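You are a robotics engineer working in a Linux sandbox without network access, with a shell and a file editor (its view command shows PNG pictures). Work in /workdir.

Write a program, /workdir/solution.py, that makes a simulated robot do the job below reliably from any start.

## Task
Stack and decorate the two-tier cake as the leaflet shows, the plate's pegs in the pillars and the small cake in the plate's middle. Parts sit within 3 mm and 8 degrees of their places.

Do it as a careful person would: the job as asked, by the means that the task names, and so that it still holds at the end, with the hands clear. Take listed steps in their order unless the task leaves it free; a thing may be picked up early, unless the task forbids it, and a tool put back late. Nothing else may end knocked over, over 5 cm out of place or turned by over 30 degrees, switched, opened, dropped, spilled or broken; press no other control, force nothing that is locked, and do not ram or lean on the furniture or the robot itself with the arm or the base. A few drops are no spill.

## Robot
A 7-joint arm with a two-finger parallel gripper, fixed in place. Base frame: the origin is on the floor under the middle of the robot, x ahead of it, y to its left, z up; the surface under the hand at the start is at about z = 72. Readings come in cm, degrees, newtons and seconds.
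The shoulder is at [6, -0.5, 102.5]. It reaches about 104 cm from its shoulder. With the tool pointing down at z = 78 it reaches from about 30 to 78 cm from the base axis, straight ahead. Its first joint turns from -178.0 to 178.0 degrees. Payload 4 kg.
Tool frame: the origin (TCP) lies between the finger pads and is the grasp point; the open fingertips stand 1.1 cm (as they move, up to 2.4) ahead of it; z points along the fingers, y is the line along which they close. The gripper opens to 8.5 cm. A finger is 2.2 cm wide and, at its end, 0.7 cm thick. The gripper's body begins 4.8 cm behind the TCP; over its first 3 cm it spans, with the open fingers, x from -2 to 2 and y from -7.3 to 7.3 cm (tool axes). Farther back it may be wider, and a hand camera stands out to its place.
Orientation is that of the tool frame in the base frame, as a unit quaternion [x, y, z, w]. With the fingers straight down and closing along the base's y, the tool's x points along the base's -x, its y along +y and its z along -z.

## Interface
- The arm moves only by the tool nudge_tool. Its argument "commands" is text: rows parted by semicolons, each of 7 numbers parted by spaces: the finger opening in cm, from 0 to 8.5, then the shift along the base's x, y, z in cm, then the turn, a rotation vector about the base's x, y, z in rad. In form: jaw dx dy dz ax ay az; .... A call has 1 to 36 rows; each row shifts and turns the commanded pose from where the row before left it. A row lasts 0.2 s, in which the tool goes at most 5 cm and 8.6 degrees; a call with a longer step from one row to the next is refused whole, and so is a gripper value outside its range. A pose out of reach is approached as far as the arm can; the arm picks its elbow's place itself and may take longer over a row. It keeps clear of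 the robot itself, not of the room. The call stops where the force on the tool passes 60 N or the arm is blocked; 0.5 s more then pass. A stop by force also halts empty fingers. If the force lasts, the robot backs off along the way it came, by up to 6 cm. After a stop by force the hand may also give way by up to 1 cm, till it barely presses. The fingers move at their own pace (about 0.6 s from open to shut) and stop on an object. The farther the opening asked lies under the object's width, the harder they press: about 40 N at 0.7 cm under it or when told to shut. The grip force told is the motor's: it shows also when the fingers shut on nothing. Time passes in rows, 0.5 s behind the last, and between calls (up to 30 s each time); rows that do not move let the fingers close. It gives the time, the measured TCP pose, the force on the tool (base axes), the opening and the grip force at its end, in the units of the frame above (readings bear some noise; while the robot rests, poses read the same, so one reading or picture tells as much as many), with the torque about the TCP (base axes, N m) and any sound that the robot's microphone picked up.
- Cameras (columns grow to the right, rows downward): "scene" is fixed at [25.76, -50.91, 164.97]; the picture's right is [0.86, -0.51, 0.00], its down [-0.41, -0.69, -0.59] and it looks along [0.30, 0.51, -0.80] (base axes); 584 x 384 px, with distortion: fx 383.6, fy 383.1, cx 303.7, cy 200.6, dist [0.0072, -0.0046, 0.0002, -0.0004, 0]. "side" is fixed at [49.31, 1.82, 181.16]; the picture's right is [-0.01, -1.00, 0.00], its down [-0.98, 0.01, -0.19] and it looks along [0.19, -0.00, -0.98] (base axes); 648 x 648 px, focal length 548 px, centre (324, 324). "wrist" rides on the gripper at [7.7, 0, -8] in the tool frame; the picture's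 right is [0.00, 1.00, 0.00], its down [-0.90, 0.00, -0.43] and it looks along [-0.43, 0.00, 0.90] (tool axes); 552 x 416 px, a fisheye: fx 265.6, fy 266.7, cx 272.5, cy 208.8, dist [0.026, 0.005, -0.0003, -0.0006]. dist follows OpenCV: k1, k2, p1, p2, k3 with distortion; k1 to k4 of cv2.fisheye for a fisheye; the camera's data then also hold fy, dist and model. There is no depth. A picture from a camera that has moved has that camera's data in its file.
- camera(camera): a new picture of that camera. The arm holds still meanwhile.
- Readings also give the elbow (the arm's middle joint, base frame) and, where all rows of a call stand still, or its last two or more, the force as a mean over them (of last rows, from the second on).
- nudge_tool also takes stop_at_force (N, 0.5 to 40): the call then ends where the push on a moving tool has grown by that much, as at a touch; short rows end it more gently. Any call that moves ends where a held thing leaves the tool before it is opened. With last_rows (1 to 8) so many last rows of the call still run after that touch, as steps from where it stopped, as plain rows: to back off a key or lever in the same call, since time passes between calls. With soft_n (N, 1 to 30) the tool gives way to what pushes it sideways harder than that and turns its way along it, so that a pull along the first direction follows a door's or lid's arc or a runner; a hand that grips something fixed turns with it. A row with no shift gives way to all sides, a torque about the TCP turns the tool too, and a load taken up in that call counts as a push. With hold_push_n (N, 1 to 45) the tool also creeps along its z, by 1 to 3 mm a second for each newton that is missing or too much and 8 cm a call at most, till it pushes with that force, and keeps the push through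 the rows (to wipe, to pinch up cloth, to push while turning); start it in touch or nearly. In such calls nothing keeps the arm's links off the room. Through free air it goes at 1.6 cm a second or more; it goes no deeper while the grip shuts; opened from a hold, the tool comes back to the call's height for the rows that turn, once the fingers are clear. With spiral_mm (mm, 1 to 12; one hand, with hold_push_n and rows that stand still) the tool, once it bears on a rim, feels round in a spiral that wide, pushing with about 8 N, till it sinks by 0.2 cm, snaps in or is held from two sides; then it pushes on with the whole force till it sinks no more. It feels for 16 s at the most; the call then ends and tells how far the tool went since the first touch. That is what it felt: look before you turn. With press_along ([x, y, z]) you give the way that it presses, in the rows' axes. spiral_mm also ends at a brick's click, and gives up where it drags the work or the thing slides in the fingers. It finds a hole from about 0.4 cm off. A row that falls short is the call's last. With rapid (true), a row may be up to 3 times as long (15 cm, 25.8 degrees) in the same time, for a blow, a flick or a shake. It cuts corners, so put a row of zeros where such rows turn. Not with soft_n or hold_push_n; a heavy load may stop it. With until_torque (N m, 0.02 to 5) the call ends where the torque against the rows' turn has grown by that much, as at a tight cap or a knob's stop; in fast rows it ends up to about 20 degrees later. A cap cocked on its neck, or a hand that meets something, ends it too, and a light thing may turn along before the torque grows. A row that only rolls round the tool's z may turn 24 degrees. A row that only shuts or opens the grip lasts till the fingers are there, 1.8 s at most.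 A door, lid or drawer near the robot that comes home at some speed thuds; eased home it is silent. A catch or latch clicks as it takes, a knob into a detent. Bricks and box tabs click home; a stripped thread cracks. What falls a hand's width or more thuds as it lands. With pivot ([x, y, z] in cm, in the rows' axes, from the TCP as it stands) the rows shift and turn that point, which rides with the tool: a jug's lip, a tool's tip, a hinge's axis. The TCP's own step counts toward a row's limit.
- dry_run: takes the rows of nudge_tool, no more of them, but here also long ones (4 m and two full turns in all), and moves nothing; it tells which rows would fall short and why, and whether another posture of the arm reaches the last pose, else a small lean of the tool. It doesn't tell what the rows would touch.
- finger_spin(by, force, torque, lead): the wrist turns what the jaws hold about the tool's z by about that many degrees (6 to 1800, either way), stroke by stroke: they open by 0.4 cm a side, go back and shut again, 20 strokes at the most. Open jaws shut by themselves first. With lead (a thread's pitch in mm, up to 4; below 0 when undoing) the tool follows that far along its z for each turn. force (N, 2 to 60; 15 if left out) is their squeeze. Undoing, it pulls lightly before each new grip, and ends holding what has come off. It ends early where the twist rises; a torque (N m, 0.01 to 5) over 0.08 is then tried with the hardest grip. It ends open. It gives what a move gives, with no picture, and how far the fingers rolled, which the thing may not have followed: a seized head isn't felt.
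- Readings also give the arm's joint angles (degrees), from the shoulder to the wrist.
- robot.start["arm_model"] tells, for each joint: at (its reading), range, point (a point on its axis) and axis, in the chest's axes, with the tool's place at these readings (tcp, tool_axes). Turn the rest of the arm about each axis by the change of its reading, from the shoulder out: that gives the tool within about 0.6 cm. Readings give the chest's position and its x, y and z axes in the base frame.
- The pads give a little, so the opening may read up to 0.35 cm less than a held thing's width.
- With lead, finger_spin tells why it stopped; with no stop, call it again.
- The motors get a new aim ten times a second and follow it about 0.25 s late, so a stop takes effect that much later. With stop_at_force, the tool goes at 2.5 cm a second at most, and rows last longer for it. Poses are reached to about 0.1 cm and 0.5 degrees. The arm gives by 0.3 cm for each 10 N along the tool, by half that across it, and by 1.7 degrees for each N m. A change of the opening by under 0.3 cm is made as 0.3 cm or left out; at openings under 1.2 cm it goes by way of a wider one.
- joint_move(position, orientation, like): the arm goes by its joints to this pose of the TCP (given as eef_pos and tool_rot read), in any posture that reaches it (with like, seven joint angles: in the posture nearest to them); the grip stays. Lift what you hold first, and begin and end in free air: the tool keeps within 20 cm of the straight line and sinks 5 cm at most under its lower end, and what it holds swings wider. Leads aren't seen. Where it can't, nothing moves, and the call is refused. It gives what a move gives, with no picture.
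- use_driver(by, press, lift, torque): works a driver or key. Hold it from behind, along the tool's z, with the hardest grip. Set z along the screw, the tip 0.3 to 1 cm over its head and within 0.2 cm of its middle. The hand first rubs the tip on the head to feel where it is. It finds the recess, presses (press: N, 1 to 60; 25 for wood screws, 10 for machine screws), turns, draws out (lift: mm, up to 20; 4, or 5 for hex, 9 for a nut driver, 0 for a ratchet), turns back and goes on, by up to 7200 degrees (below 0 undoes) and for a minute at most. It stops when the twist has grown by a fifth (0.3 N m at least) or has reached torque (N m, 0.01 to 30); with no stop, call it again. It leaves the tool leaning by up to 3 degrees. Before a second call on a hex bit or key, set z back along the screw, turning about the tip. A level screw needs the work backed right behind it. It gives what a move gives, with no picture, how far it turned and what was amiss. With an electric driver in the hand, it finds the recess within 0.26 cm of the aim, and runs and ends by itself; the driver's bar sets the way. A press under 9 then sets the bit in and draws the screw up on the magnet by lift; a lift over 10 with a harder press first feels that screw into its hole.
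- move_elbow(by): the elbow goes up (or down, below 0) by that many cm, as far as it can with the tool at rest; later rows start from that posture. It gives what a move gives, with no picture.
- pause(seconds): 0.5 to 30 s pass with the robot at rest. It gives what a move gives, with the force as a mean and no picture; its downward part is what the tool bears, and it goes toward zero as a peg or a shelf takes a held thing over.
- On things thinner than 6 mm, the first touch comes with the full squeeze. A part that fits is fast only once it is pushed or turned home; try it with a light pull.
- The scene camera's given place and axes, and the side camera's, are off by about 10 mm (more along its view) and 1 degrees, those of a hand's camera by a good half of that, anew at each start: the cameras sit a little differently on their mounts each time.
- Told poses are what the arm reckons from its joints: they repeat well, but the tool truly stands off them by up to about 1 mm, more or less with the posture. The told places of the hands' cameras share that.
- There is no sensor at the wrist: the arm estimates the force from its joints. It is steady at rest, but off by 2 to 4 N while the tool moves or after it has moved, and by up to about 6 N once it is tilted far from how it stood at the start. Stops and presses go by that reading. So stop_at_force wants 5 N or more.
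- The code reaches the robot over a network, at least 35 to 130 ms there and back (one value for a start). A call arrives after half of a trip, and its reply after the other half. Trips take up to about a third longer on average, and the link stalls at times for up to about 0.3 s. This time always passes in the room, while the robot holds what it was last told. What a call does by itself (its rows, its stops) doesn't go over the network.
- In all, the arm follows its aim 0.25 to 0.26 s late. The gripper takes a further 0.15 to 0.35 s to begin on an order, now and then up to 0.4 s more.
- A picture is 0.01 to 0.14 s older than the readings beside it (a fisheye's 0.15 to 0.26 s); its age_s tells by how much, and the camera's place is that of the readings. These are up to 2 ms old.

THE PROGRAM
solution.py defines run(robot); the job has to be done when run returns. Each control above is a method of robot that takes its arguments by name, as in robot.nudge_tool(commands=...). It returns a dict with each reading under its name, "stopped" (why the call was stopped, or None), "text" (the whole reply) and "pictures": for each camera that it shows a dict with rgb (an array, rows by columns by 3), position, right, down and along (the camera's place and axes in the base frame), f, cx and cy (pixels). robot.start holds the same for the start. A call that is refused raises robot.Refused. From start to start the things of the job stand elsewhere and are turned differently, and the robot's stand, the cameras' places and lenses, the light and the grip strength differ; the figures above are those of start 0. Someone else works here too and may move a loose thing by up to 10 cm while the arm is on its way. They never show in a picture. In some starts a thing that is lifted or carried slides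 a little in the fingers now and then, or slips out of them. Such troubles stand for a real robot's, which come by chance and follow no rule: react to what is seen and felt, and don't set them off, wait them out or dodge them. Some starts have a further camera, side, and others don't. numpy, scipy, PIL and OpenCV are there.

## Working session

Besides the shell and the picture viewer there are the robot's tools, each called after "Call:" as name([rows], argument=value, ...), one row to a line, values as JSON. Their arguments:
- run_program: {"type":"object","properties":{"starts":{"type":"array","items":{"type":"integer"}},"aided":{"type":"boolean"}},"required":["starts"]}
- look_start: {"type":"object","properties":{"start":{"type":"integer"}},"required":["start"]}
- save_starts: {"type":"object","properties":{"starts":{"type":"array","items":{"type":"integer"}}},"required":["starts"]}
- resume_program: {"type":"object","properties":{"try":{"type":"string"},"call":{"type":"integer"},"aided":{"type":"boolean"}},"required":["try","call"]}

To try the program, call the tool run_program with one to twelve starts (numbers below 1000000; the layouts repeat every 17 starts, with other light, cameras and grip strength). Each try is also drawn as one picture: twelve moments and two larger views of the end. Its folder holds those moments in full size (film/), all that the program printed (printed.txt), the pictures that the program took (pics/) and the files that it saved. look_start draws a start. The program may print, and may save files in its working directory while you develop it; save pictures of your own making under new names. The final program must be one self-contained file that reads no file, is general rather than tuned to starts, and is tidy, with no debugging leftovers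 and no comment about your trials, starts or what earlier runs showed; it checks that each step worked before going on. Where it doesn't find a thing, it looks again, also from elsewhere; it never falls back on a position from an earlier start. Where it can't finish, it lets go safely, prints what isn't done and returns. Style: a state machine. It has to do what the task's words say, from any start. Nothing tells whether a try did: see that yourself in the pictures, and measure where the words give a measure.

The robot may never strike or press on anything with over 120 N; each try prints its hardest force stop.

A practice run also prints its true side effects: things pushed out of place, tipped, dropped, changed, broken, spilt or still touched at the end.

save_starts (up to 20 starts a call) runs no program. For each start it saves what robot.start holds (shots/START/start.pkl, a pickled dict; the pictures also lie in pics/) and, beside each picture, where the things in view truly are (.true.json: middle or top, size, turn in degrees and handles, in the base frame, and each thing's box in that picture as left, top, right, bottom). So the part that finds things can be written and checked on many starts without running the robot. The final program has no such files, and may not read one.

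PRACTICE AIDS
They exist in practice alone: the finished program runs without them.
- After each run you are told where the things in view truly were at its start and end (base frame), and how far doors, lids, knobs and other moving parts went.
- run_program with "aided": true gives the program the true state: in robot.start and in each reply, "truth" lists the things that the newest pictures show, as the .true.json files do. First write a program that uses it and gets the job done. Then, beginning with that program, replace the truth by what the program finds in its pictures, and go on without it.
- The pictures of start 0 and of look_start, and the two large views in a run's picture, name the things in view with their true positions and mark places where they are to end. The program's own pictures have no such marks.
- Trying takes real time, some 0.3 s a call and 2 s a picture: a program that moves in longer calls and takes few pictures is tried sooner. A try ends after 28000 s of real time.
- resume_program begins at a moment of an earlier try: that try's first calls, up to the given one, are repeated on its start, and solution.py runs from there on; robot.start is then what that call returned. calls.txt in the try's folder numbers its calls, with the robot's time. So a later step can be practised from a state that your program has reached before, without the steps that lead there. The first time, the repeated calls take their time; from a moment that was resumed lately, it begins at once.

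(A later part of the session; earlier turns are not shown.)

View /workdir/v/m.png

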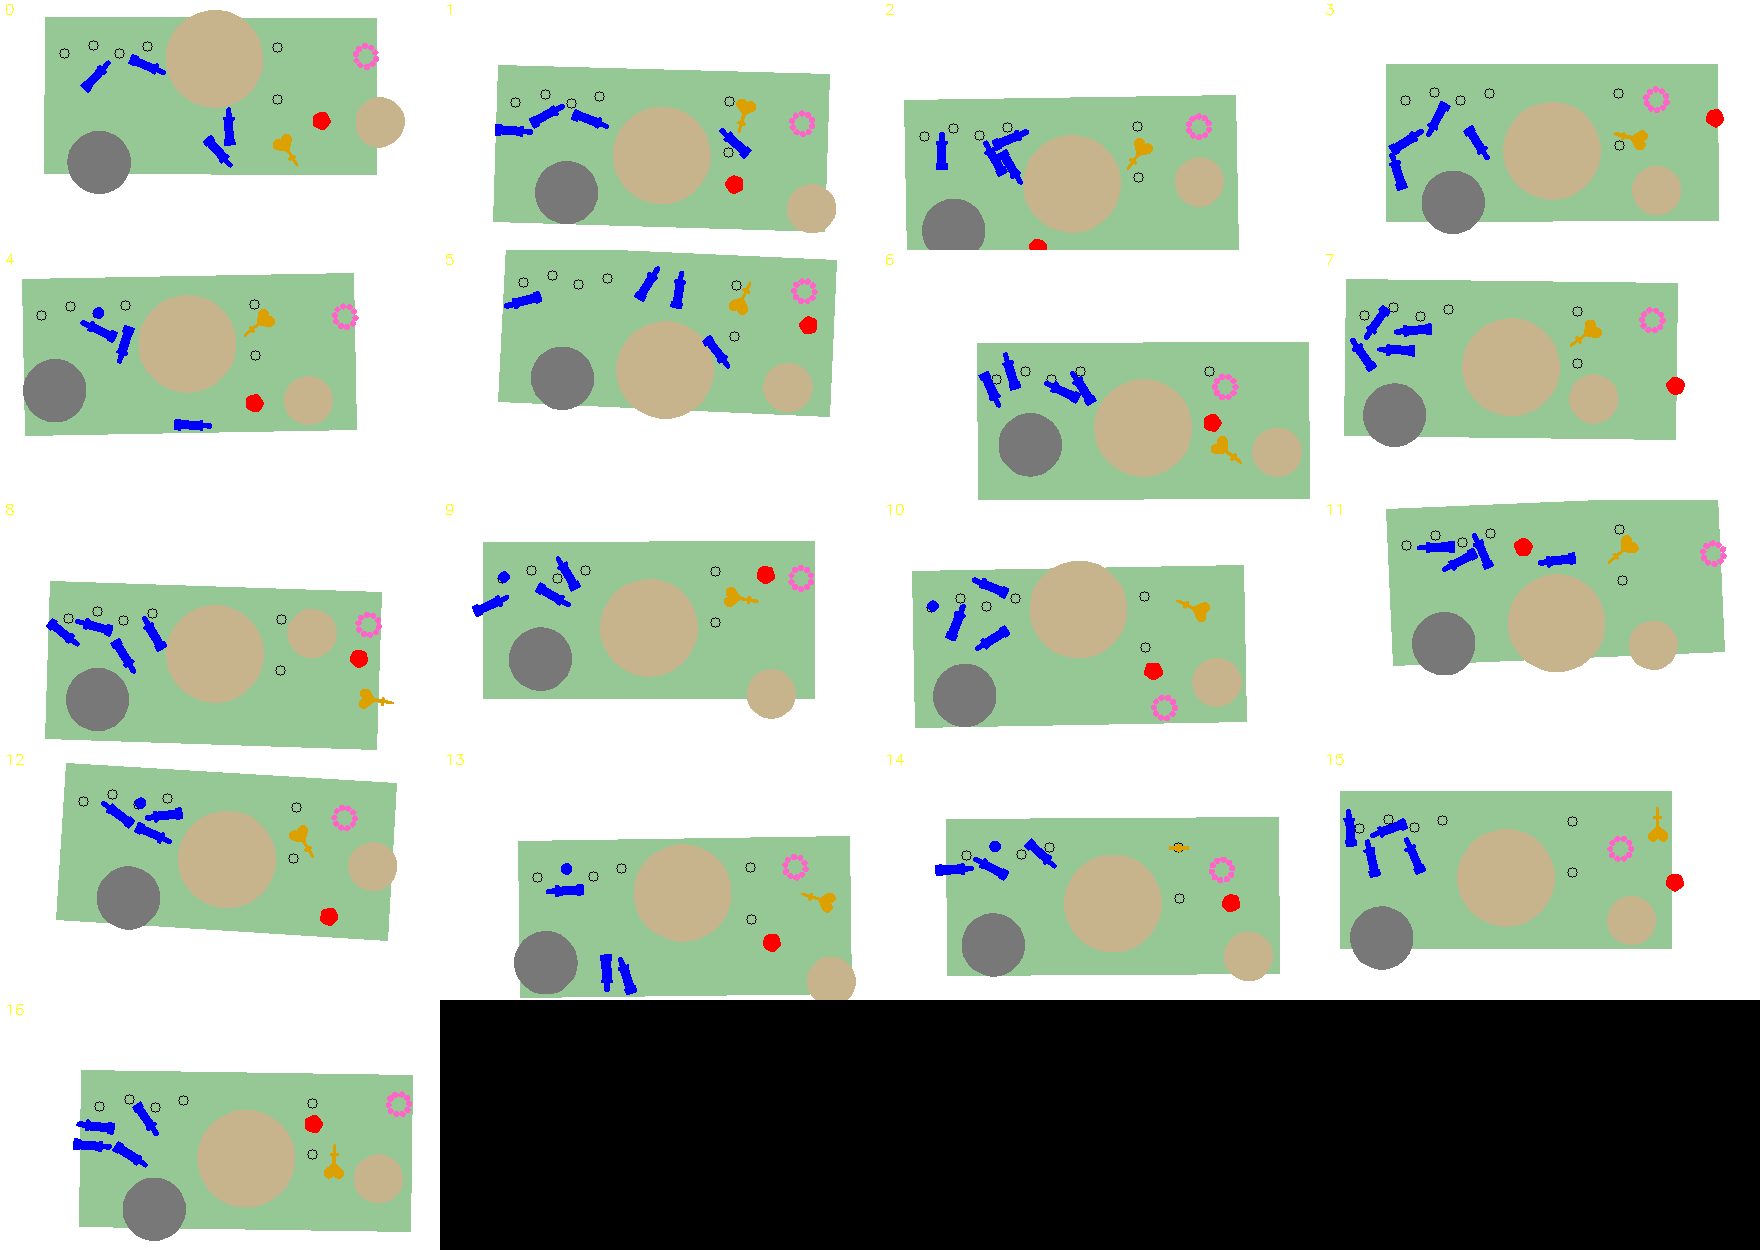

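```bash
cd /workdir && for r in 019_start10 020_start14 021_start14 021_start5 022_start0 023_start0; do echo == $r; ls runs/$r | tr '\n' ' '; done; echo; cat dev/e1.py; cat runs/021_start14/printed.txt | head -70
```

```text
== 019_start10
calls.txt film film.png log.txt pics printed.txt shots.pkl solution.py == 020_start14
calls.txt film film.png log.txt pics printed.txt shots.pkl solution.py == 021_start14
calls.txt film film.png log.txt pics printed.txt shots.pkl solution.py == 021_start5
calls.txt film film.png log.txt pics printed.txt shots.pkl solution.py == 022_start0
calls.txt film film.png log.txt pics printed.txt solution.py trace.pkl == 023_start0
calls.txt film film.png log.txt pics printed.txt solution.py trace.pkl 
def run(robot):
    a=Arm(robot); k=Kin(robot.start); N='small iced cake'
    rep=robot.camera(camera='side'); c=np.array(truth(rep,N)[0]['centre'])
    gs=[]
    for n in range(5):
        a.send([[0.0,0,0,0.03,0,0,0]]); g1=a.rep['finger_gap']; grip(a,0,1); a.send([[8.5,0,0,-0.03,0,0,0]]); gs.append((g1,a.rep['finger_gap'])); grip(a,8.5,1)
    log('@ delay',gs)
    az=70 if c[0]<42 else 10 if c[0]<50 else 200
    h=dirv(az,0); Z=78.6
    def E():
        t=tr(a,N,'wrist'); return round((np.array(t[0][0])-a.p)@h-1.1,2),t[0],a.rep['finger_gap'],a.rep['gripper_force'],a.rep['contact_force']
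    D=frame([0,0,-1],h)
    jmove(a,k,[*c[:2],100],D)
    p0=np.array([c[0],c[1],Z])-3.1*h
    a.go(p0-2*h+[0,0,6],D); a.go(p0-2*h,D); a.go(p0,D,step=0.3); log('@',E())
    a.go(p0+1*h,D,step=0.25); log('@ push',E())
    for n in range(1,4):
        a.go(p0+(1+n*0.8)*h-[0,0,n*1.1],D,step=0.25); log('@ diag',E())
    a.shot('in')
    p=a.p.copy()
    a.go(p+1.5*h,D,step=1.5); log('@ jab',E())
    a.go(p-3*h,D,step=0.5); log('@ out',E())
    a.go(a.p+[0,0,8]); a.shot('end')
```

```bash
cd /workdir && for r in 017_start10 018_start10 019_start10 020_start10 021_start10; do echo "== $r"; sed -n '/^def run(robot):/,/^# ----\|^_run\|^_RUN/p' runs/$r/solution.py | head -42; grep '^@' runs/$r/log.txt | cut -c1-150 | head -34; done
```

```text
== 017_start10
def run(robot):
    a=Arm(robot); k=Kin(robot.start); N='small iced cake'
    c=np.array(tr(a,N,'side')[0][0])
    az=-20 if c[1]>-28 else 0
    h=dirv(az,0); el=26; e=np.radians(el)
    def E():
        t=tr(a,N,'wrist'); return (np.array(t[0][0])-a.p)@h-tipz(a.rep['finger_gap'])*np.cos(e)-1.1*np.sin(e),t[0]
    def shut(j):
        n=max(1,int((a.jaw-j)/0.31)); 
        a.send([[x,0,0,0,0,0,0] for x in np.linspace(a.jaw,j,n+1)[1:]])
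        a.jaw=j
    def aim(d): return 2*np.sqrt(4.78**2-max(d,0)**2)*0.84
    def stroke(pat,sg):
        d0,t0=E(); shut(min(aim(d0),7.85)); g,f=a.rep['finger_gap'],a.rep['gripper_force']
        # recentre while held
        off=(np.array(t0[0])-c)@h+sg*sum(pat)/2
        for _ in range(2):
            tgt=a.p-off*h if _==0 else tgt
            if np.linalg.norm(tgt-a.p)>0.3: a.go([*tgt[:2],76.4],D,step=0.7)
        d1,t1=E(); f1=a.rep['gripper_force']
        a.jaw=8.5; rep=a.send([[8.5,*(sg*max(x,0.02)*h),0,0,0] for x in pat]); d2,t2=E()
        log('@',sg,pat,'edge %.2f -> %.2f -> %.2f gain %.2f travel %.2f gap %.2f f %.1f %.1f'%(d0,d1,d2,sg*(d0-d2),sg*(np.array(t2[0])-t1[0])@h,g,f,f1),t2,rep['stopped'])
        return d2
    D=frame(dirv(az,el),h+[0,0,1.]); fw=1.1*np.cos(e)+1.1*np.sin(e)
    jmove(a,k,[*c[:2],100],frame([0,0,-1],h))
    p0=np.array([c[0],c[1],76.4])-(2.0+fw)*h
    a.go(p0-2*h+[0,0,6],D); a.go(p0-2*h,D); a.go(p0,D,step=0.3)
    for pat in ([1.5,1.5],[0,1.5,1.5],[0,0,1.5,1.5],[2.5],[0,2.5],[0,0,2.5]):
        d=E()[0]
        if d>2.1: a.go(a.p+(d-2.0)*h,D,step=0.3)
        for n in range(3):
            d=stroke(pat,1)
            if d<-0.6: break
        for n in range(5):
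            if d>1.9: break
            d=stroke(pat if n<3 else [1.5,1.5],-1)
    a.go(a.p-2*h,D,step=0.5)
    a.go(a.p+[0,0,12]); a.go(a.p,frame([0,0,-1],h))
    log('@',roundness(a,np.array(E()[1][0]),h))
@ 1 [1.5, 1.5] edge 2.02 -> 3.79 -> 1.92 gain 0.10 travel 0.70 gap 7.28 f 4.8 0.1 ([47.0, -30.3, 75.6], -94.0, 0) None
@ 1 [1.5, 1.5] edge 1.92 -> 4.75 -> 2.14 gain -0.22 travel 0.00 gap 7.36 f 22.1 0.0 ([47.3, -30.3, 75.6], -94.0, 0) None
@ 1 [1.5, 1.5] edge 2.14 -> 5.23 -> 2.62 gain -0.47 travel 0.00 gap 7.13 f 5.6 0.1 ([47.5, -30.4, 75.6], -93.0, 0) None
@ 1 [0, 1.5, 1.5] edge 1.98 -> 5.39 -> 2.67 gain -0.70 travel 0.00 gap 6.87 f 21.7 0.1 ([47.9, -30.3, 75.6], -93.0, 0) None
@ 1 [0, 1.5, 1.5] edge 2.67 -> 7.04 -> 4.59 gain -1.92 travel 0.00 gap 6.59 f 0.5 0.1 ([49.0, -30.4, 75.6], -96.0, 0) None
@ 1 [0, 1.5, 1.5] edge 4.59 -> 9.41 -> 7.48 gain -2.88 travel 0.00 gap 2.24 f 0.2 0.1 ([50.1, -30.3, 75.6], -97.0, 0) None
@ 1 [0, 0, 1.5, 1.5] edge 2.05 -> 7.75 -> 5.09 gain -3.05 travel 0.00 gap 7.28 f 4.8 0.1 ([50.2, -30.4, 75.6], -95.0, 0) None
== 018_start10
def run(robot):
    a=Arm(robot); k=Kin(robot.start); N='small iced cake'
    c=np.array(tr(a,N,'side')[0][0])
    az=-20 if c[1]>-28 else 0
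    h=dirv(az,0); el=26; e=np.radians(el)
    def E():
        t=tr(a,N,'wrist'); return (np.array(t[0][0])-a.p)@h-tipz(a.rep['finger_gap'])*np.cos(e)-1.1*np.sin(e),t[0]
    def shut(j):
        n=max(1,int((a.jaw-j)/0.31)); fs=[]
        for x in np.linspace(a.jaw,j,n+1)[1:]: a.send([[x,0,0,0,0,0,0]]); fs.append(a.rep['gripper_force'])
        a.jaw=j; return fs
    def aim(d): return 2*np.sqrt(4.78**2-min(max(d,0),2.3)**2)*0.83
    st={}
    def stroke(pat,sg):
        d0,t0=st['e']; fs=shut(min(aim(d0),7.7)); g=a.rep['finger_gap']
        a.jaw=8.5; rep=a.send([[8.5,*(sg*max(x,0.02)*h),0,0,0] for x in pat]); d2,t2=st['e']=E()
        log('@',sg,pat,'edge %.2f -> %.2f gain %.2f travel %.2f gap %.2f'%(d0,d2,sg*(d0-d2),sg*(np.array(t2[0])-t0[0])@h,g),fs,t2,rep['stopped'])
        return d2
    D=frame(dirv(az,el),h+[0,0,1.]); fw=1.1*np.cos(e)+1.1*np.sin(e)
    jmove(a,k,[*c[:2],100],frame([0,0,-1],h))
    p0=np.array([c[0],c[1],76.4])-(2.0+fw)*h
    a.go(p0-2*h+[0,0,6],D); a.go(p0-2*h,D); a.go(p0,D,step=0.3)
    for pat in ([1.5,1.5],[0,1.5,1.5],[0,0,1.5,1.5],[2.5],[0,2.5],[0,0,2.5]):
        d=E()[0]
        if d>2.1: a.go(a.p+(d-2.0)*h,D,step=0.3)
        st['e']=E()
        for n in range(4):
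            d=stroke(pat if n<2 else [0,1.5,1.5],1)
            if d<-0.3: break
        if d>0.3: break
        off=(np.array(st['e'][1][0])-c)@h
        tgt=a.p-off*h
        for _ in range(2): a.go([*tgt[:2],76.4],D,step=0.5)
        st['e']=E(); d=st['e'][0]; log('@ home',st['e'])
        for n in range(5):
            if d>1.9: break
            d=stroke(pat if n<3 else [1.5,1.5],-1)
    a.go(a.p-2*h,D,step=0.5)
    a.go(a.p+[0,0,12]); a.go(a.p,frame([0,0,-1],h))
    log('@',roundness(a,np.array(E()[1][0]),h))
@ 1 [1.5, 1.5] edge 2.04 -> 1.18 gain 0.86 travel 2.10 gap 7.32 [2.0, 2.5, 3.7, 4.6] ([47.8, -30.4, 75.6], -95.0, 0) None
@ 1 [1.5, 1.5] edge 1.18 -> 0.36 gain 0.82 travel 2.20 gap 7.76 [3.3, 6.0] ([50.0, -30.4, 75.6], -94.0, 0) None
@ 1 [0, 1.5, 1.5] edge 0.36 -> 0.14 gain 0.22 travel 2.80 gap 7.84 [4.3, 7.5] ([52.8, -30.3, 75.6], -93.0, 0) None
@ 1 [0, 1.5, 1.5] edge 0.14 -> -0.21 gain 0.35 travel 2.60 gap 7.88 [4.9, 7.0] ([55.4, -30.4, 75.6], -93.0, 0) None
@ home (np.float64(1.2516239591181693), ([47.1, -30.3, 75.6], -93.0, 0))
@ -1 [1.5, 1.5] edge 1.25 -> 3.93 gain 2.67 travel 0.30 gap 7.80 [14.3, 4.9] ([46.8, -30.2, 75.6], -94.0, 0) None
@ 1 [0, 1.5, 1.5] edge 2.09 -> 1.70 gain 0.39 travel 2.60 gap 7.24 [0.2, 2.2, 3.9, 5.8] ([49.5, -30.5, 75.6], -92.0, 0) None
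@ 1 [0, 1.5, 1.5] edge 1.70 -> 1.62 gain 0.08 travel 3.00 gap 7.56 [2.3, 5.6, 8.0] ([52.5, -30.4, 75.6], -91.0, 0) None
@ 1 [0, 1.5, 1.5] edge 1.62 -> 1.70 gain -0.08 travel 3.10 gap 7.60 [2.6, 4.7, 6.8] ([55.6, -30.4, 75.6], -91.0, 0) None
@ 1 [0, 1.5, 1.5] edge 1.70 -> 1.55 gain 0.15 travel 2.90 gap 7.48 [3.1, 4.3, 6.7] ([58.5, -30.4, 75.6], -91.0, 0) None
@ w 8.68 l 10.62
== 019_start10
def run(robot):
    a=Arm(robot); k=Kin(robot.start); N='small iced cake'
    c=np.array(tr(a,N,'side')[0][0])
    az=70 if c[0]<42 else 10
    h=dirv(az,0); Z=76.6
    def E():
        t=tr(a,N,'wrist'); return (np.array(t[0][0])-a.p)@h-1.1,t[0]
    def shut(j):
        n=max(1,int((a.jaw-j)/0.31)); fs=[]
        for x in np.linspace(a.jaw,j,n+1)[1:]: a.send([[x,0,0,0,0,0,0]]); fs.append(a.rep['gripper_force'])
        a.jaw=j; return fs
    def aim(d): return 2*np.sqrt(4.78**2-min(max(d,0),2.3)**2)*0.83
    st={'n':0}
    def stroke(pat,sg):
        d0,t0=st['e']; fs=shut(min(aim(d0),7.7)); g=a.rep['finger_gap']; j=a.jaw
        st['n']+=1
        if st['n']<4: a.shot('shut')
        a.jaw=8.5; rep=a.send([[8.5 if o else j,*(sg*max(x,0.02)*h),0,0,0] for o,x in pat]); d2,t2=st['e']=E()
        if a.rep['finger_gap']<8.4: grip(a,8.5,1)
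        log('@',sg,pat,'edge %.2f -> %.2f gain %.2f travel %.2f gap %.2f'%(d0,d2,sg*(d0-d2),sg*(np.array(t2[0])-t0[0])@h,g),fs,t2,rep['stopped'])
        return d2
    D=frame([0,0,-1],h)
    jmove(a,k,[*c[:2],100],D)
    p0=np.array([c[0],c[1],Z])-3.1*h
    a.go(p0-2*h+[0,0,6],D); a.go(p0-2*h,D); a.go(p0,D,step=0.3); a.shot('fork')
    for pat in ([(0,1.0),(1,2.0)],[(1,3.0)],[(0,2.0),(1,0)],[(0,1.5),(1,1.0)],[(1,1.5)]):
        d=E()[0]
        if d>2.1: a.go(a.p+(d-2.0)*h,D,step=0.3)
        st['e']=E()
        for n in range(4):
            d=stroke(pat if n<2 else [(0,1.0),(1,2.0)],1)
            if d<-0.4: break
        if d>0.3: break
        log('@ hold',shut(8.0)); a.go(a.p+[0,0,2],D,step=0.5); a.go([*a.p[:2],Z+2],D,step=0.5); log('@ lifted',E(),a.rep['finger_gap'],a.rep['gripper_force'])
        off=(np.array(st['e'][1][0])-c)@h-2
        tgt=a.p-off*h
        a.go(tgt,D,step=1); log('@ carried',E()); a.go([*tgt[:2],Z],D,step=0.5); grip(a,8.5,1)
        st['e']=E(); d=st['e'][0]; log('@ home',st['e'])
        for n in range(5):
            if d>1.9: break
            d=stroke(pat if n<3 else [(0,1.0),(1,2.0)],-1)
    a.go(a.p-2*h,D,step=0.5)
@ 1 [(0, 1.0), (1, 2.0)] edge 2.08 -> 1.59 gain 0.49 travel 2.55 gap 7.24 [1.6, 2.5, 4.8, 6.5] ([48.1, -29.8, 75.6], -96.0, 0) None
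@ 1 [(0, 1.0), (1, 2.0)] edge 1.59 -> 0.62 gain 0.97 travel 2.02 gap 7.60 [2.4, 5.0, 6.9] ([50.1, -29.5, 75.6], -93.0, 0) None
@ 1 [(0, 1.0), (1, 2.0)] edge 0.62 -> -0.65 gain 1.27 travel 1.73 gap 7.84 [4.8, 8.3] ([51.8, -29.2, 75.7], -93.0, 0) None
@ hold [3.5]
@ lifted (np.float64(-0.5288355456399106), ([51.9, -29.1, 77.6], -91.0, 0)) 8.08 3.0
@ carried (np.float64(-0.5108758723563324), ([47.7, -29.8, 77.2], -90.0, 3))
@ home (np.float64(-0.5404201049466928), ([47.7, -29.9, 75.6], -90.0, 0))
@ -1 [(0, 1.0), (1, 2.0)] edge -0.54 -> 0.91 gain 1.45 travel 1.53 gap 7.80 [7.4, 10.9] ([46.2, -30.2, 75.6], -89.0, 0) None
@ -1 [(0, 1.0), (1, 2.0)] edge 0.91 -> 2.78 gain 1.87 travel 1.12 gap 8.60 [6.7, 29.2] ([45.1, -30.4, 75.6], -91.0, 0) None
@ 1 [(1, 3.0)] edge 1.98 -> 2.35 gain -0.38 travel 3.37 gap 7.32 [0.4, 2.2, 3.6, 4.3] ([48.4, -29.7, 75.6], -94.0, 0) None
@ 1 [(1, 3.0)] edge 2.35 -> 1.41 gain 0.94 travel 2.02 gap 6.96 [0.3, 3.1, 3.6, 4.8] ([50.4, -29.4, 75.6], -86.0, 0) None
@ 1 [(0, 1.0), (1, 2.0)] edge 1.41 -> 1.01 gain 0.40 travel 2.65 gap 7.60 [5.3, 4.4] ([53.0, -28.9, 75.6], -87.0, 0) None
@ 1 [(0, 1.0), (1, 2.0)] edge 1.01 -> 0.15 gain 0.86 travel 2.14 gap 7.76 [6.7, 5.4] ([55.1, -28.5, 75.6], -88.0, 0) None
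@ hold [8.3]
@ lifted (np.float64(0.25667931947631306), ([55.2, -28.5, 77.1], -88.0, 2)) 7.97 3.7
@ carried (np.float64(0.16978310348188064), ([47.6, -29.9, 77.2], -88.0, 2))
@ home (np.float64(0.18774277676545115), ([47.6, -29.8, 75.6], -88.0, 0))
@ -1 [(1, 3.0)] edge 0.19 -> 3.07 gain 2.88 travel 0.20 gap 7.80 [3.8, 6.3] ([47.4, -29.8, 75.6], -89.0, 0) None
@ 1 [(0, 2.0), (1, 0)] edge 2.00 -> 2.18 gain -0.18 travel 2.15 gap 7.28 [1.5, 1.9, 2.8, 6.5] ([49.5, -29.3, 75.6], -87.0, 0) None
@ 1 [(0, 2.0), (1, 0)] edge 2.18 -> 2.84 gain -0.67 travel 2.73 gap 7.08 [2.0, 4.1, 4.2, 5.0] ([52.2, -28.9, 75.6], -87.0, 0) None
@ 1 [(0, 1.0), (1, 2.0)] edge 2.84 -> 2.61 gain 0.24 travel 2.75 gap 6.87 [0.2, 0.1, 0.1, 2.3] ([54.9, -28.4, 75.6], -88.0, 0) None
@ 1 [(0, 1.0), (1, 2.0)] edge 2.61 -> 1.96 gain 0.65 travel 2.33 gap 6.96 [0.0, 0.0, 3.1, 1.8] ([57.2, -28.0, 75.6], -88.0, 0) None
== 020_start10
def run(robot):
    a=Arm(robot); k=Kin(robot.start); N='small iced cake'
    rep=robot.camera(camera='side'); c=np.array(truth(rep,N)[0]['centre']); B=np.array(truth(rep,'green prep board')[0]['centre'])
    Hd=B+[-0.6,-14.5,0]; Hd[2]=c[2]
    h=unit(Hd-c); Z=76.6
    def E():
        t=tr(a,N,'wrist'); return round((np.array(t[0][0])-a.p)@h-1.1,2),t[0],a.rep['finger_gap'],a.rep['gripper_force'],a.rep['contact_force']
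    D=frame([0,0,-1],h)
    jmove(a,k,[*c[:2],100],D)
    p0=np.array([c[0],c[1],Z])-3.1*h
    a.go(p0-2*h+[0,0,6],D); a.go(p0-2*h,D); a.go(p0,D,step=0.3)
    p1=np.array([Hd[0],Hd[1],Z])-(6.5+3.1)*h
    a.go(p1-0.5*h,D,step=1); log('@',E()); a.shot('near')
    for d in (0,0.5,1,1.5,2,2.5,3):
        a.go(p1+d*h,D,step=0.25); e=E(); log('@',d,e)
        if e[0]<-0.6: break
    a.shot('in')
    a.go(a.p-0.5*h,D,step=0.25); log('@ back',E())
    p=a.p.copy()
    for j in (8.2,7.9): grip(a,j,1)
    log('@ hold',E())
    for _ in range(2): a.go(p+[0,0,3],D,step=0.5)
    log('@ lifted',E()); robot.pause(seconds=10); log('@',E())
    a.go(p-5*h+[0,0,3],D,step=1); log('@ carried',E()); a.go(p-5*h,D,step=0.5); grip(a,8.5,1); log('@ set',E())
    for z in (0.5,1,1.5,2,2.5,3,4):
        a.go(p-5*h+[0,0,z],D,step=0.25); log('@ up',z,E())
    a.go(a.p+[0,0,8]); a.shot('end')
@ (np.float64(1.57), ([49.7, -21.6, 75.6], -97.0, 0), 8.55, 0.5, [0.4, -1.2, 0.0])
@ 0 (np.float64(1.5), ([49.9, -21.2, 75.6], -97.0, 0), 8.55, 0.4, [0.7, -0.8, -0.2])
@ 0.5 (np.float64(1.59), ([50.1, -20.8, 75.7], -97.0, 1), 8.55, 0.7, [0.3, -2.8, -1.4])
@ 1 (np.float64(1.58), ([50.3, -20.7, 75.8], -98.0, 1), 8.55, 0.9, [-3.6, -7.8, 0.7])
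@ 1.5 (np.float64(1.31), ([50.6, -20.3, 75.8], -97.0, 1), 8.55, 1.0, [-3.2, -10.5, 1.9])
@ 2 (np.float64(0.27), ([50.3, -20.2, 75.7], -98.0, 0), 8.55, 0.8, [-2.0, -7.1, 1.5])
@ 2.5 (np.float64(-0.03), ([50.2, -20.2, 75.7], -100.0, 0), 8.55, 0.6, [-1.8, -5.5, -1.4])
@ 3 (np.float64(-0.63), ([50.2, -20.3, 75.7], -103.0, 0), 8.55, 1.0, [-4.0, -3.5, 0.6])
@ back (np.float64(-0.66), ([50.2, -20.6, 75.6], -104.0, 0), 8.55, 0.7, [-0.6, 2.0, -0.2])
@ hold (np.float64(-0.7), ([50.2, -20.7, 75.6], -104.0, 0), 7.99, 6.3, [-0.5, 1.0, 0.3])
@ lifted (np.float64(-0.68), ([50.1, -20.6, 78.5], -104.0, 0), 7.99, 5.0, [0.4, -0.6, -2.2])
@ (np.float64(-0.64), ([50.2, -20.6, 78.6], -104.0, 0), 7.99, 5.0, [0.4, -0.6, -2.2])
@ carried (np.float64(-0.61), ([48.1, -25.1, 78.6], -104.0, 0), 7.99, 5.4, [1.3, 0.5, -1.9])
@ set (np.float64(-0.7), ([48.1, -25.1, 75.6], -105.0, 0), 8.55, 2.4, [-0.1, -0.8, 0.0])
@ up 0.5 (np.float64(-0.73), ([48.0, -25.2, 76.2], -104.0, 0), 8.53, 1.8, [-0.6, 0.3, -3.0])
@ up 1 (np.float64(-0.74), ([48.0, -25.2, 76.7], -104.0, 0), 8.53, 2.0, [-0.4, 0.0, -2.3])
@ up 1.5 (np.float64(-0.66), ([48.1, -25.1, 77.2], -104.0, 0), 8.53, 1.7, [-0.8, 0.0, -2.5])
@ up 2 (np.float64(-0.68), ([48.0, -25.1, 77.7], -104.0, 1), 8.53, 1.5, [-1.7, -0.1, -1.7])
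@ up 2.5 (np.float64(-0.71), ([48.0, -25.2, 78.2], -104.0, 0), 8.53, 1.5, [-1.6, -1.0, -2.0])
@ up 3 (np.float64(-0.74), ([48.0, -25.1, 78.7], -104.0, 0), 8.53, 1.8, [-1.4, -1.7, -2.4])
@ up 4 (np.float64(-0.77), ([48.0, -25.2, 79.7], -104.0, 0), 8.53, 1.9, [-0.3, -1.1, -3.9])
== 021_start10
def run(robot):
    a=Arm(robot); k=Kin(robot.start); N='small iced cake'
    rep=robot.camera(camera='side'); c=np.array(truth(rep,N)[0]['centre'])
    gs=[]
    for n in range(5):
        a.send([[0.0,0,0,0.03,0,0,0]]); g1=a.rep['finger_gap']; grip(a,0,1); a.send([[8.5,0,0,-0.03,0,0,0]]); gs.append((g1,a.rep['finger_gap'])); grip(a,8.5,1)
    log('@ delay',gs)
    az=70 if c[0]<42 else 10 if c[0]<50 else 200
    h=dirv(az,0); Z=78.6
    def E():
        t=tr(a,N,'wrist'); return round((np.array(t[0][0])-a.p)@h-1.1,2),t[0],a.rep['finger_gap'],a.rep['gripper_force'],a.rep['contact_force']
    D=frame([0,0,-1],h)
    jmove(a,k,[*c[:2],100],D)
    p0=np.array([c[0],c[1],Z])-3.1*h
    a.go(p0-2*h+[0,0,6],D); a.go(p0-2*h,D); a.go(p0,D,step=0.3); log('@',E())
    a.go(p0+1*h,D,step=0.25); log('@ push',E())
    for n in range(1,4):
        a.go(p0+(1+n*0.8)*h-[0,0,n*1.1],D,step=0.25); log('@ diag',E())
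    a.shot('in')
    p=a.p.copy()
    a.go(p+1.5*h,D,step=1.5); log('@ jab',E())
    a.go(p-3*h,D,step=0.5); log('@ out',E())
    a.go(a.p+[0,0,8]); a.shot('end')
@ delay [(0.0, 8.53), (0.0, 8.48), (0.0, 8.48), (0.0, 8.53), (0.0, 8.48)]
@ (np.float64(2.12), ([45.8, -30.3, 75.6], -98.0, 0), 8.48, 0.0, [-0.7, 0.8, -1.2])
@ push (np.float64(2.11), ([46.7, -30.0, 75.6], -98.0, 0), 8.53, 0.6, [-1.0, 0.4, -0.1])
@ diag (np.float64(2.06), ([47.4, -30.0, 75.6], -98.0, 0), 8.53, 2.1, [0.0, -1.4, 2.0])
@ diag (np.float64(2.02), ([48.2, -29.8, 75.6], -97.0, 0), 8.53, 1.1, [-1.0, 0.3, 2.8])
@ diag (np.float64(2.04), ([49.0, -29.7, 75.6], -97.0, 0), 8.53, 0.9, [-0.9, 0.2, 0.7])
@ jab (np.float64(2.06), ([50.5, -29.5, 75.6], -98.0, 0), 8.53, 1.2, [-1.4, -0.7, -0.2])
@ out (np.float64(6.5), ([50.5, -29.5, 75.6], -98.0, 0), 8.48, 0.1, [0.6, 0.2, 0.9])
```

```bash
cd /workdir && for r in 004_start14 005_start14 006_start2; do echo "== $r"; sed -n '/^def run(robot):/,/^# ----\|^_run\|^_RUN/p' runs/$r/solution.py | head -48 | cut -c1-190; done; grep -h '^@' runs/00[456]*/log.txt | cut -c1-170 | head -40
```

```text
== 004_start14
def run(robot):
    a=Arm(robot); k=Kin(robot.start)
    T={n:[np.array(x['centre']) for x in truth(robot.start,n)] for n in ['small iced cake','sugar rose','sugar wreath','heart topper','large iced cake','separator plate','cake pillar']}
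    D=frame([0,0,-1],[1,0,0])
    jmove(a,k,a.p,D)
    for n in T:
        for c in T[n][:4]:
            h={'large iced cake':10,'small iced cake':9}.get(n,7)
            if n=='cake pillar': h=8
            a.go([a.p[0],a.p[1],92],D)
            a.go([c[0]-3,c[1],92],D)
            a.go([c[0]-3,c[1],c[2]+h]); r=a.shot(n+' top')
            a.go([c[0]+3,c[1],c[2]+h]); a.shot(n+' obl')
    print(r['text'],list(r))
== 005_start14
def run(robot):
    a=Arm(robot); k=Kin(robot.start)
    T={n:[np.array(x['centre']) for x in truth(robot.start,n)] for n in ['small iced cake','sugar rose','sugar wreath','heart topper','large iced cake','separator plate','cake pillar']}
    def view(name,c,az,el,dist,z):
        # camera on the low side of the tool
        zt=dirv(az,el); R=frame(zt,[0,0,-1])
        cam=np.array([c[0],c[1],z])-dirv(az,0)*dist
        p=cam-R@np.array([7.7,0,-8])
        if not jmove(a,k,[p[0],p[1],102],R): return
        a.go(p,R,step=3,stop_at_force=15) if False else a.go(p,R,step=3)
        a.shot(name); a.go([p[0],p[1],102],R)
    view('plate',T['separator plate'][0],-90,50,21,74.5)
    view('plate',T['separator plate'][0],-70,50,22,76.5)
    view('pillars',T['cake pillar'][1],-90,55,17,78)
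    view('small',T['small iced cake'][0],20,55,14,76)
    view('small',T['small iced cake'][0],-90,55,14,79)
    view('rose',T['sugar rose'][0],-70,55,10,79)
== 006_start2
def run(robot):
    a=Arm(robot); k=Kin(robot.start); N='small iced cake'
    c=np.array(truth(robot.start,N)[0]['centre'])
    D=frame([0,0,-1],[1,0,0])
    jmove(a,k,[c[0]-6,c[1],95],D)
    a.go([c[0]-6,c[1],76.4],D); a.shot('pre')
    print(robot.pause(seconds=1)['contact_force'])
    r=a.go([c[0]-2.7,c[1],76.4],D,step=0.3); print(r['contact_force'],r['finger_gap'],tr(a,N,'wrist'),a.p); a.shot('touch')
    for j in (8.2,7.9,7.6):
        print(j,grip(a,j),tr(a,N,'wrist'))
    a.shot('grip')
    r=a.go(a.p+[0,0,5],D,step=0.7); print(r['contact_force'],r['finger_gap'],tr(a,N,'wrist'),a.p); a.shot('lift')
    r=robot.pause(seconds=10); print(r['contact_force'],r['finger_gap'],tr(a,N,'wrist'))
    r=a.go(a.p+[0,0,-4.9],D,step=0.7); print(r['contact_force'],r['finger_gap'],tr(a,N,'wrist'),a.p)
    print(grip(a,8.5),tr(a,N,'wrist'))
    a.go(a.p+[-3,0,0],D,step=1); print(tr(a,N,'wrist')); a.go(a.p+[0,0,10],D)
```

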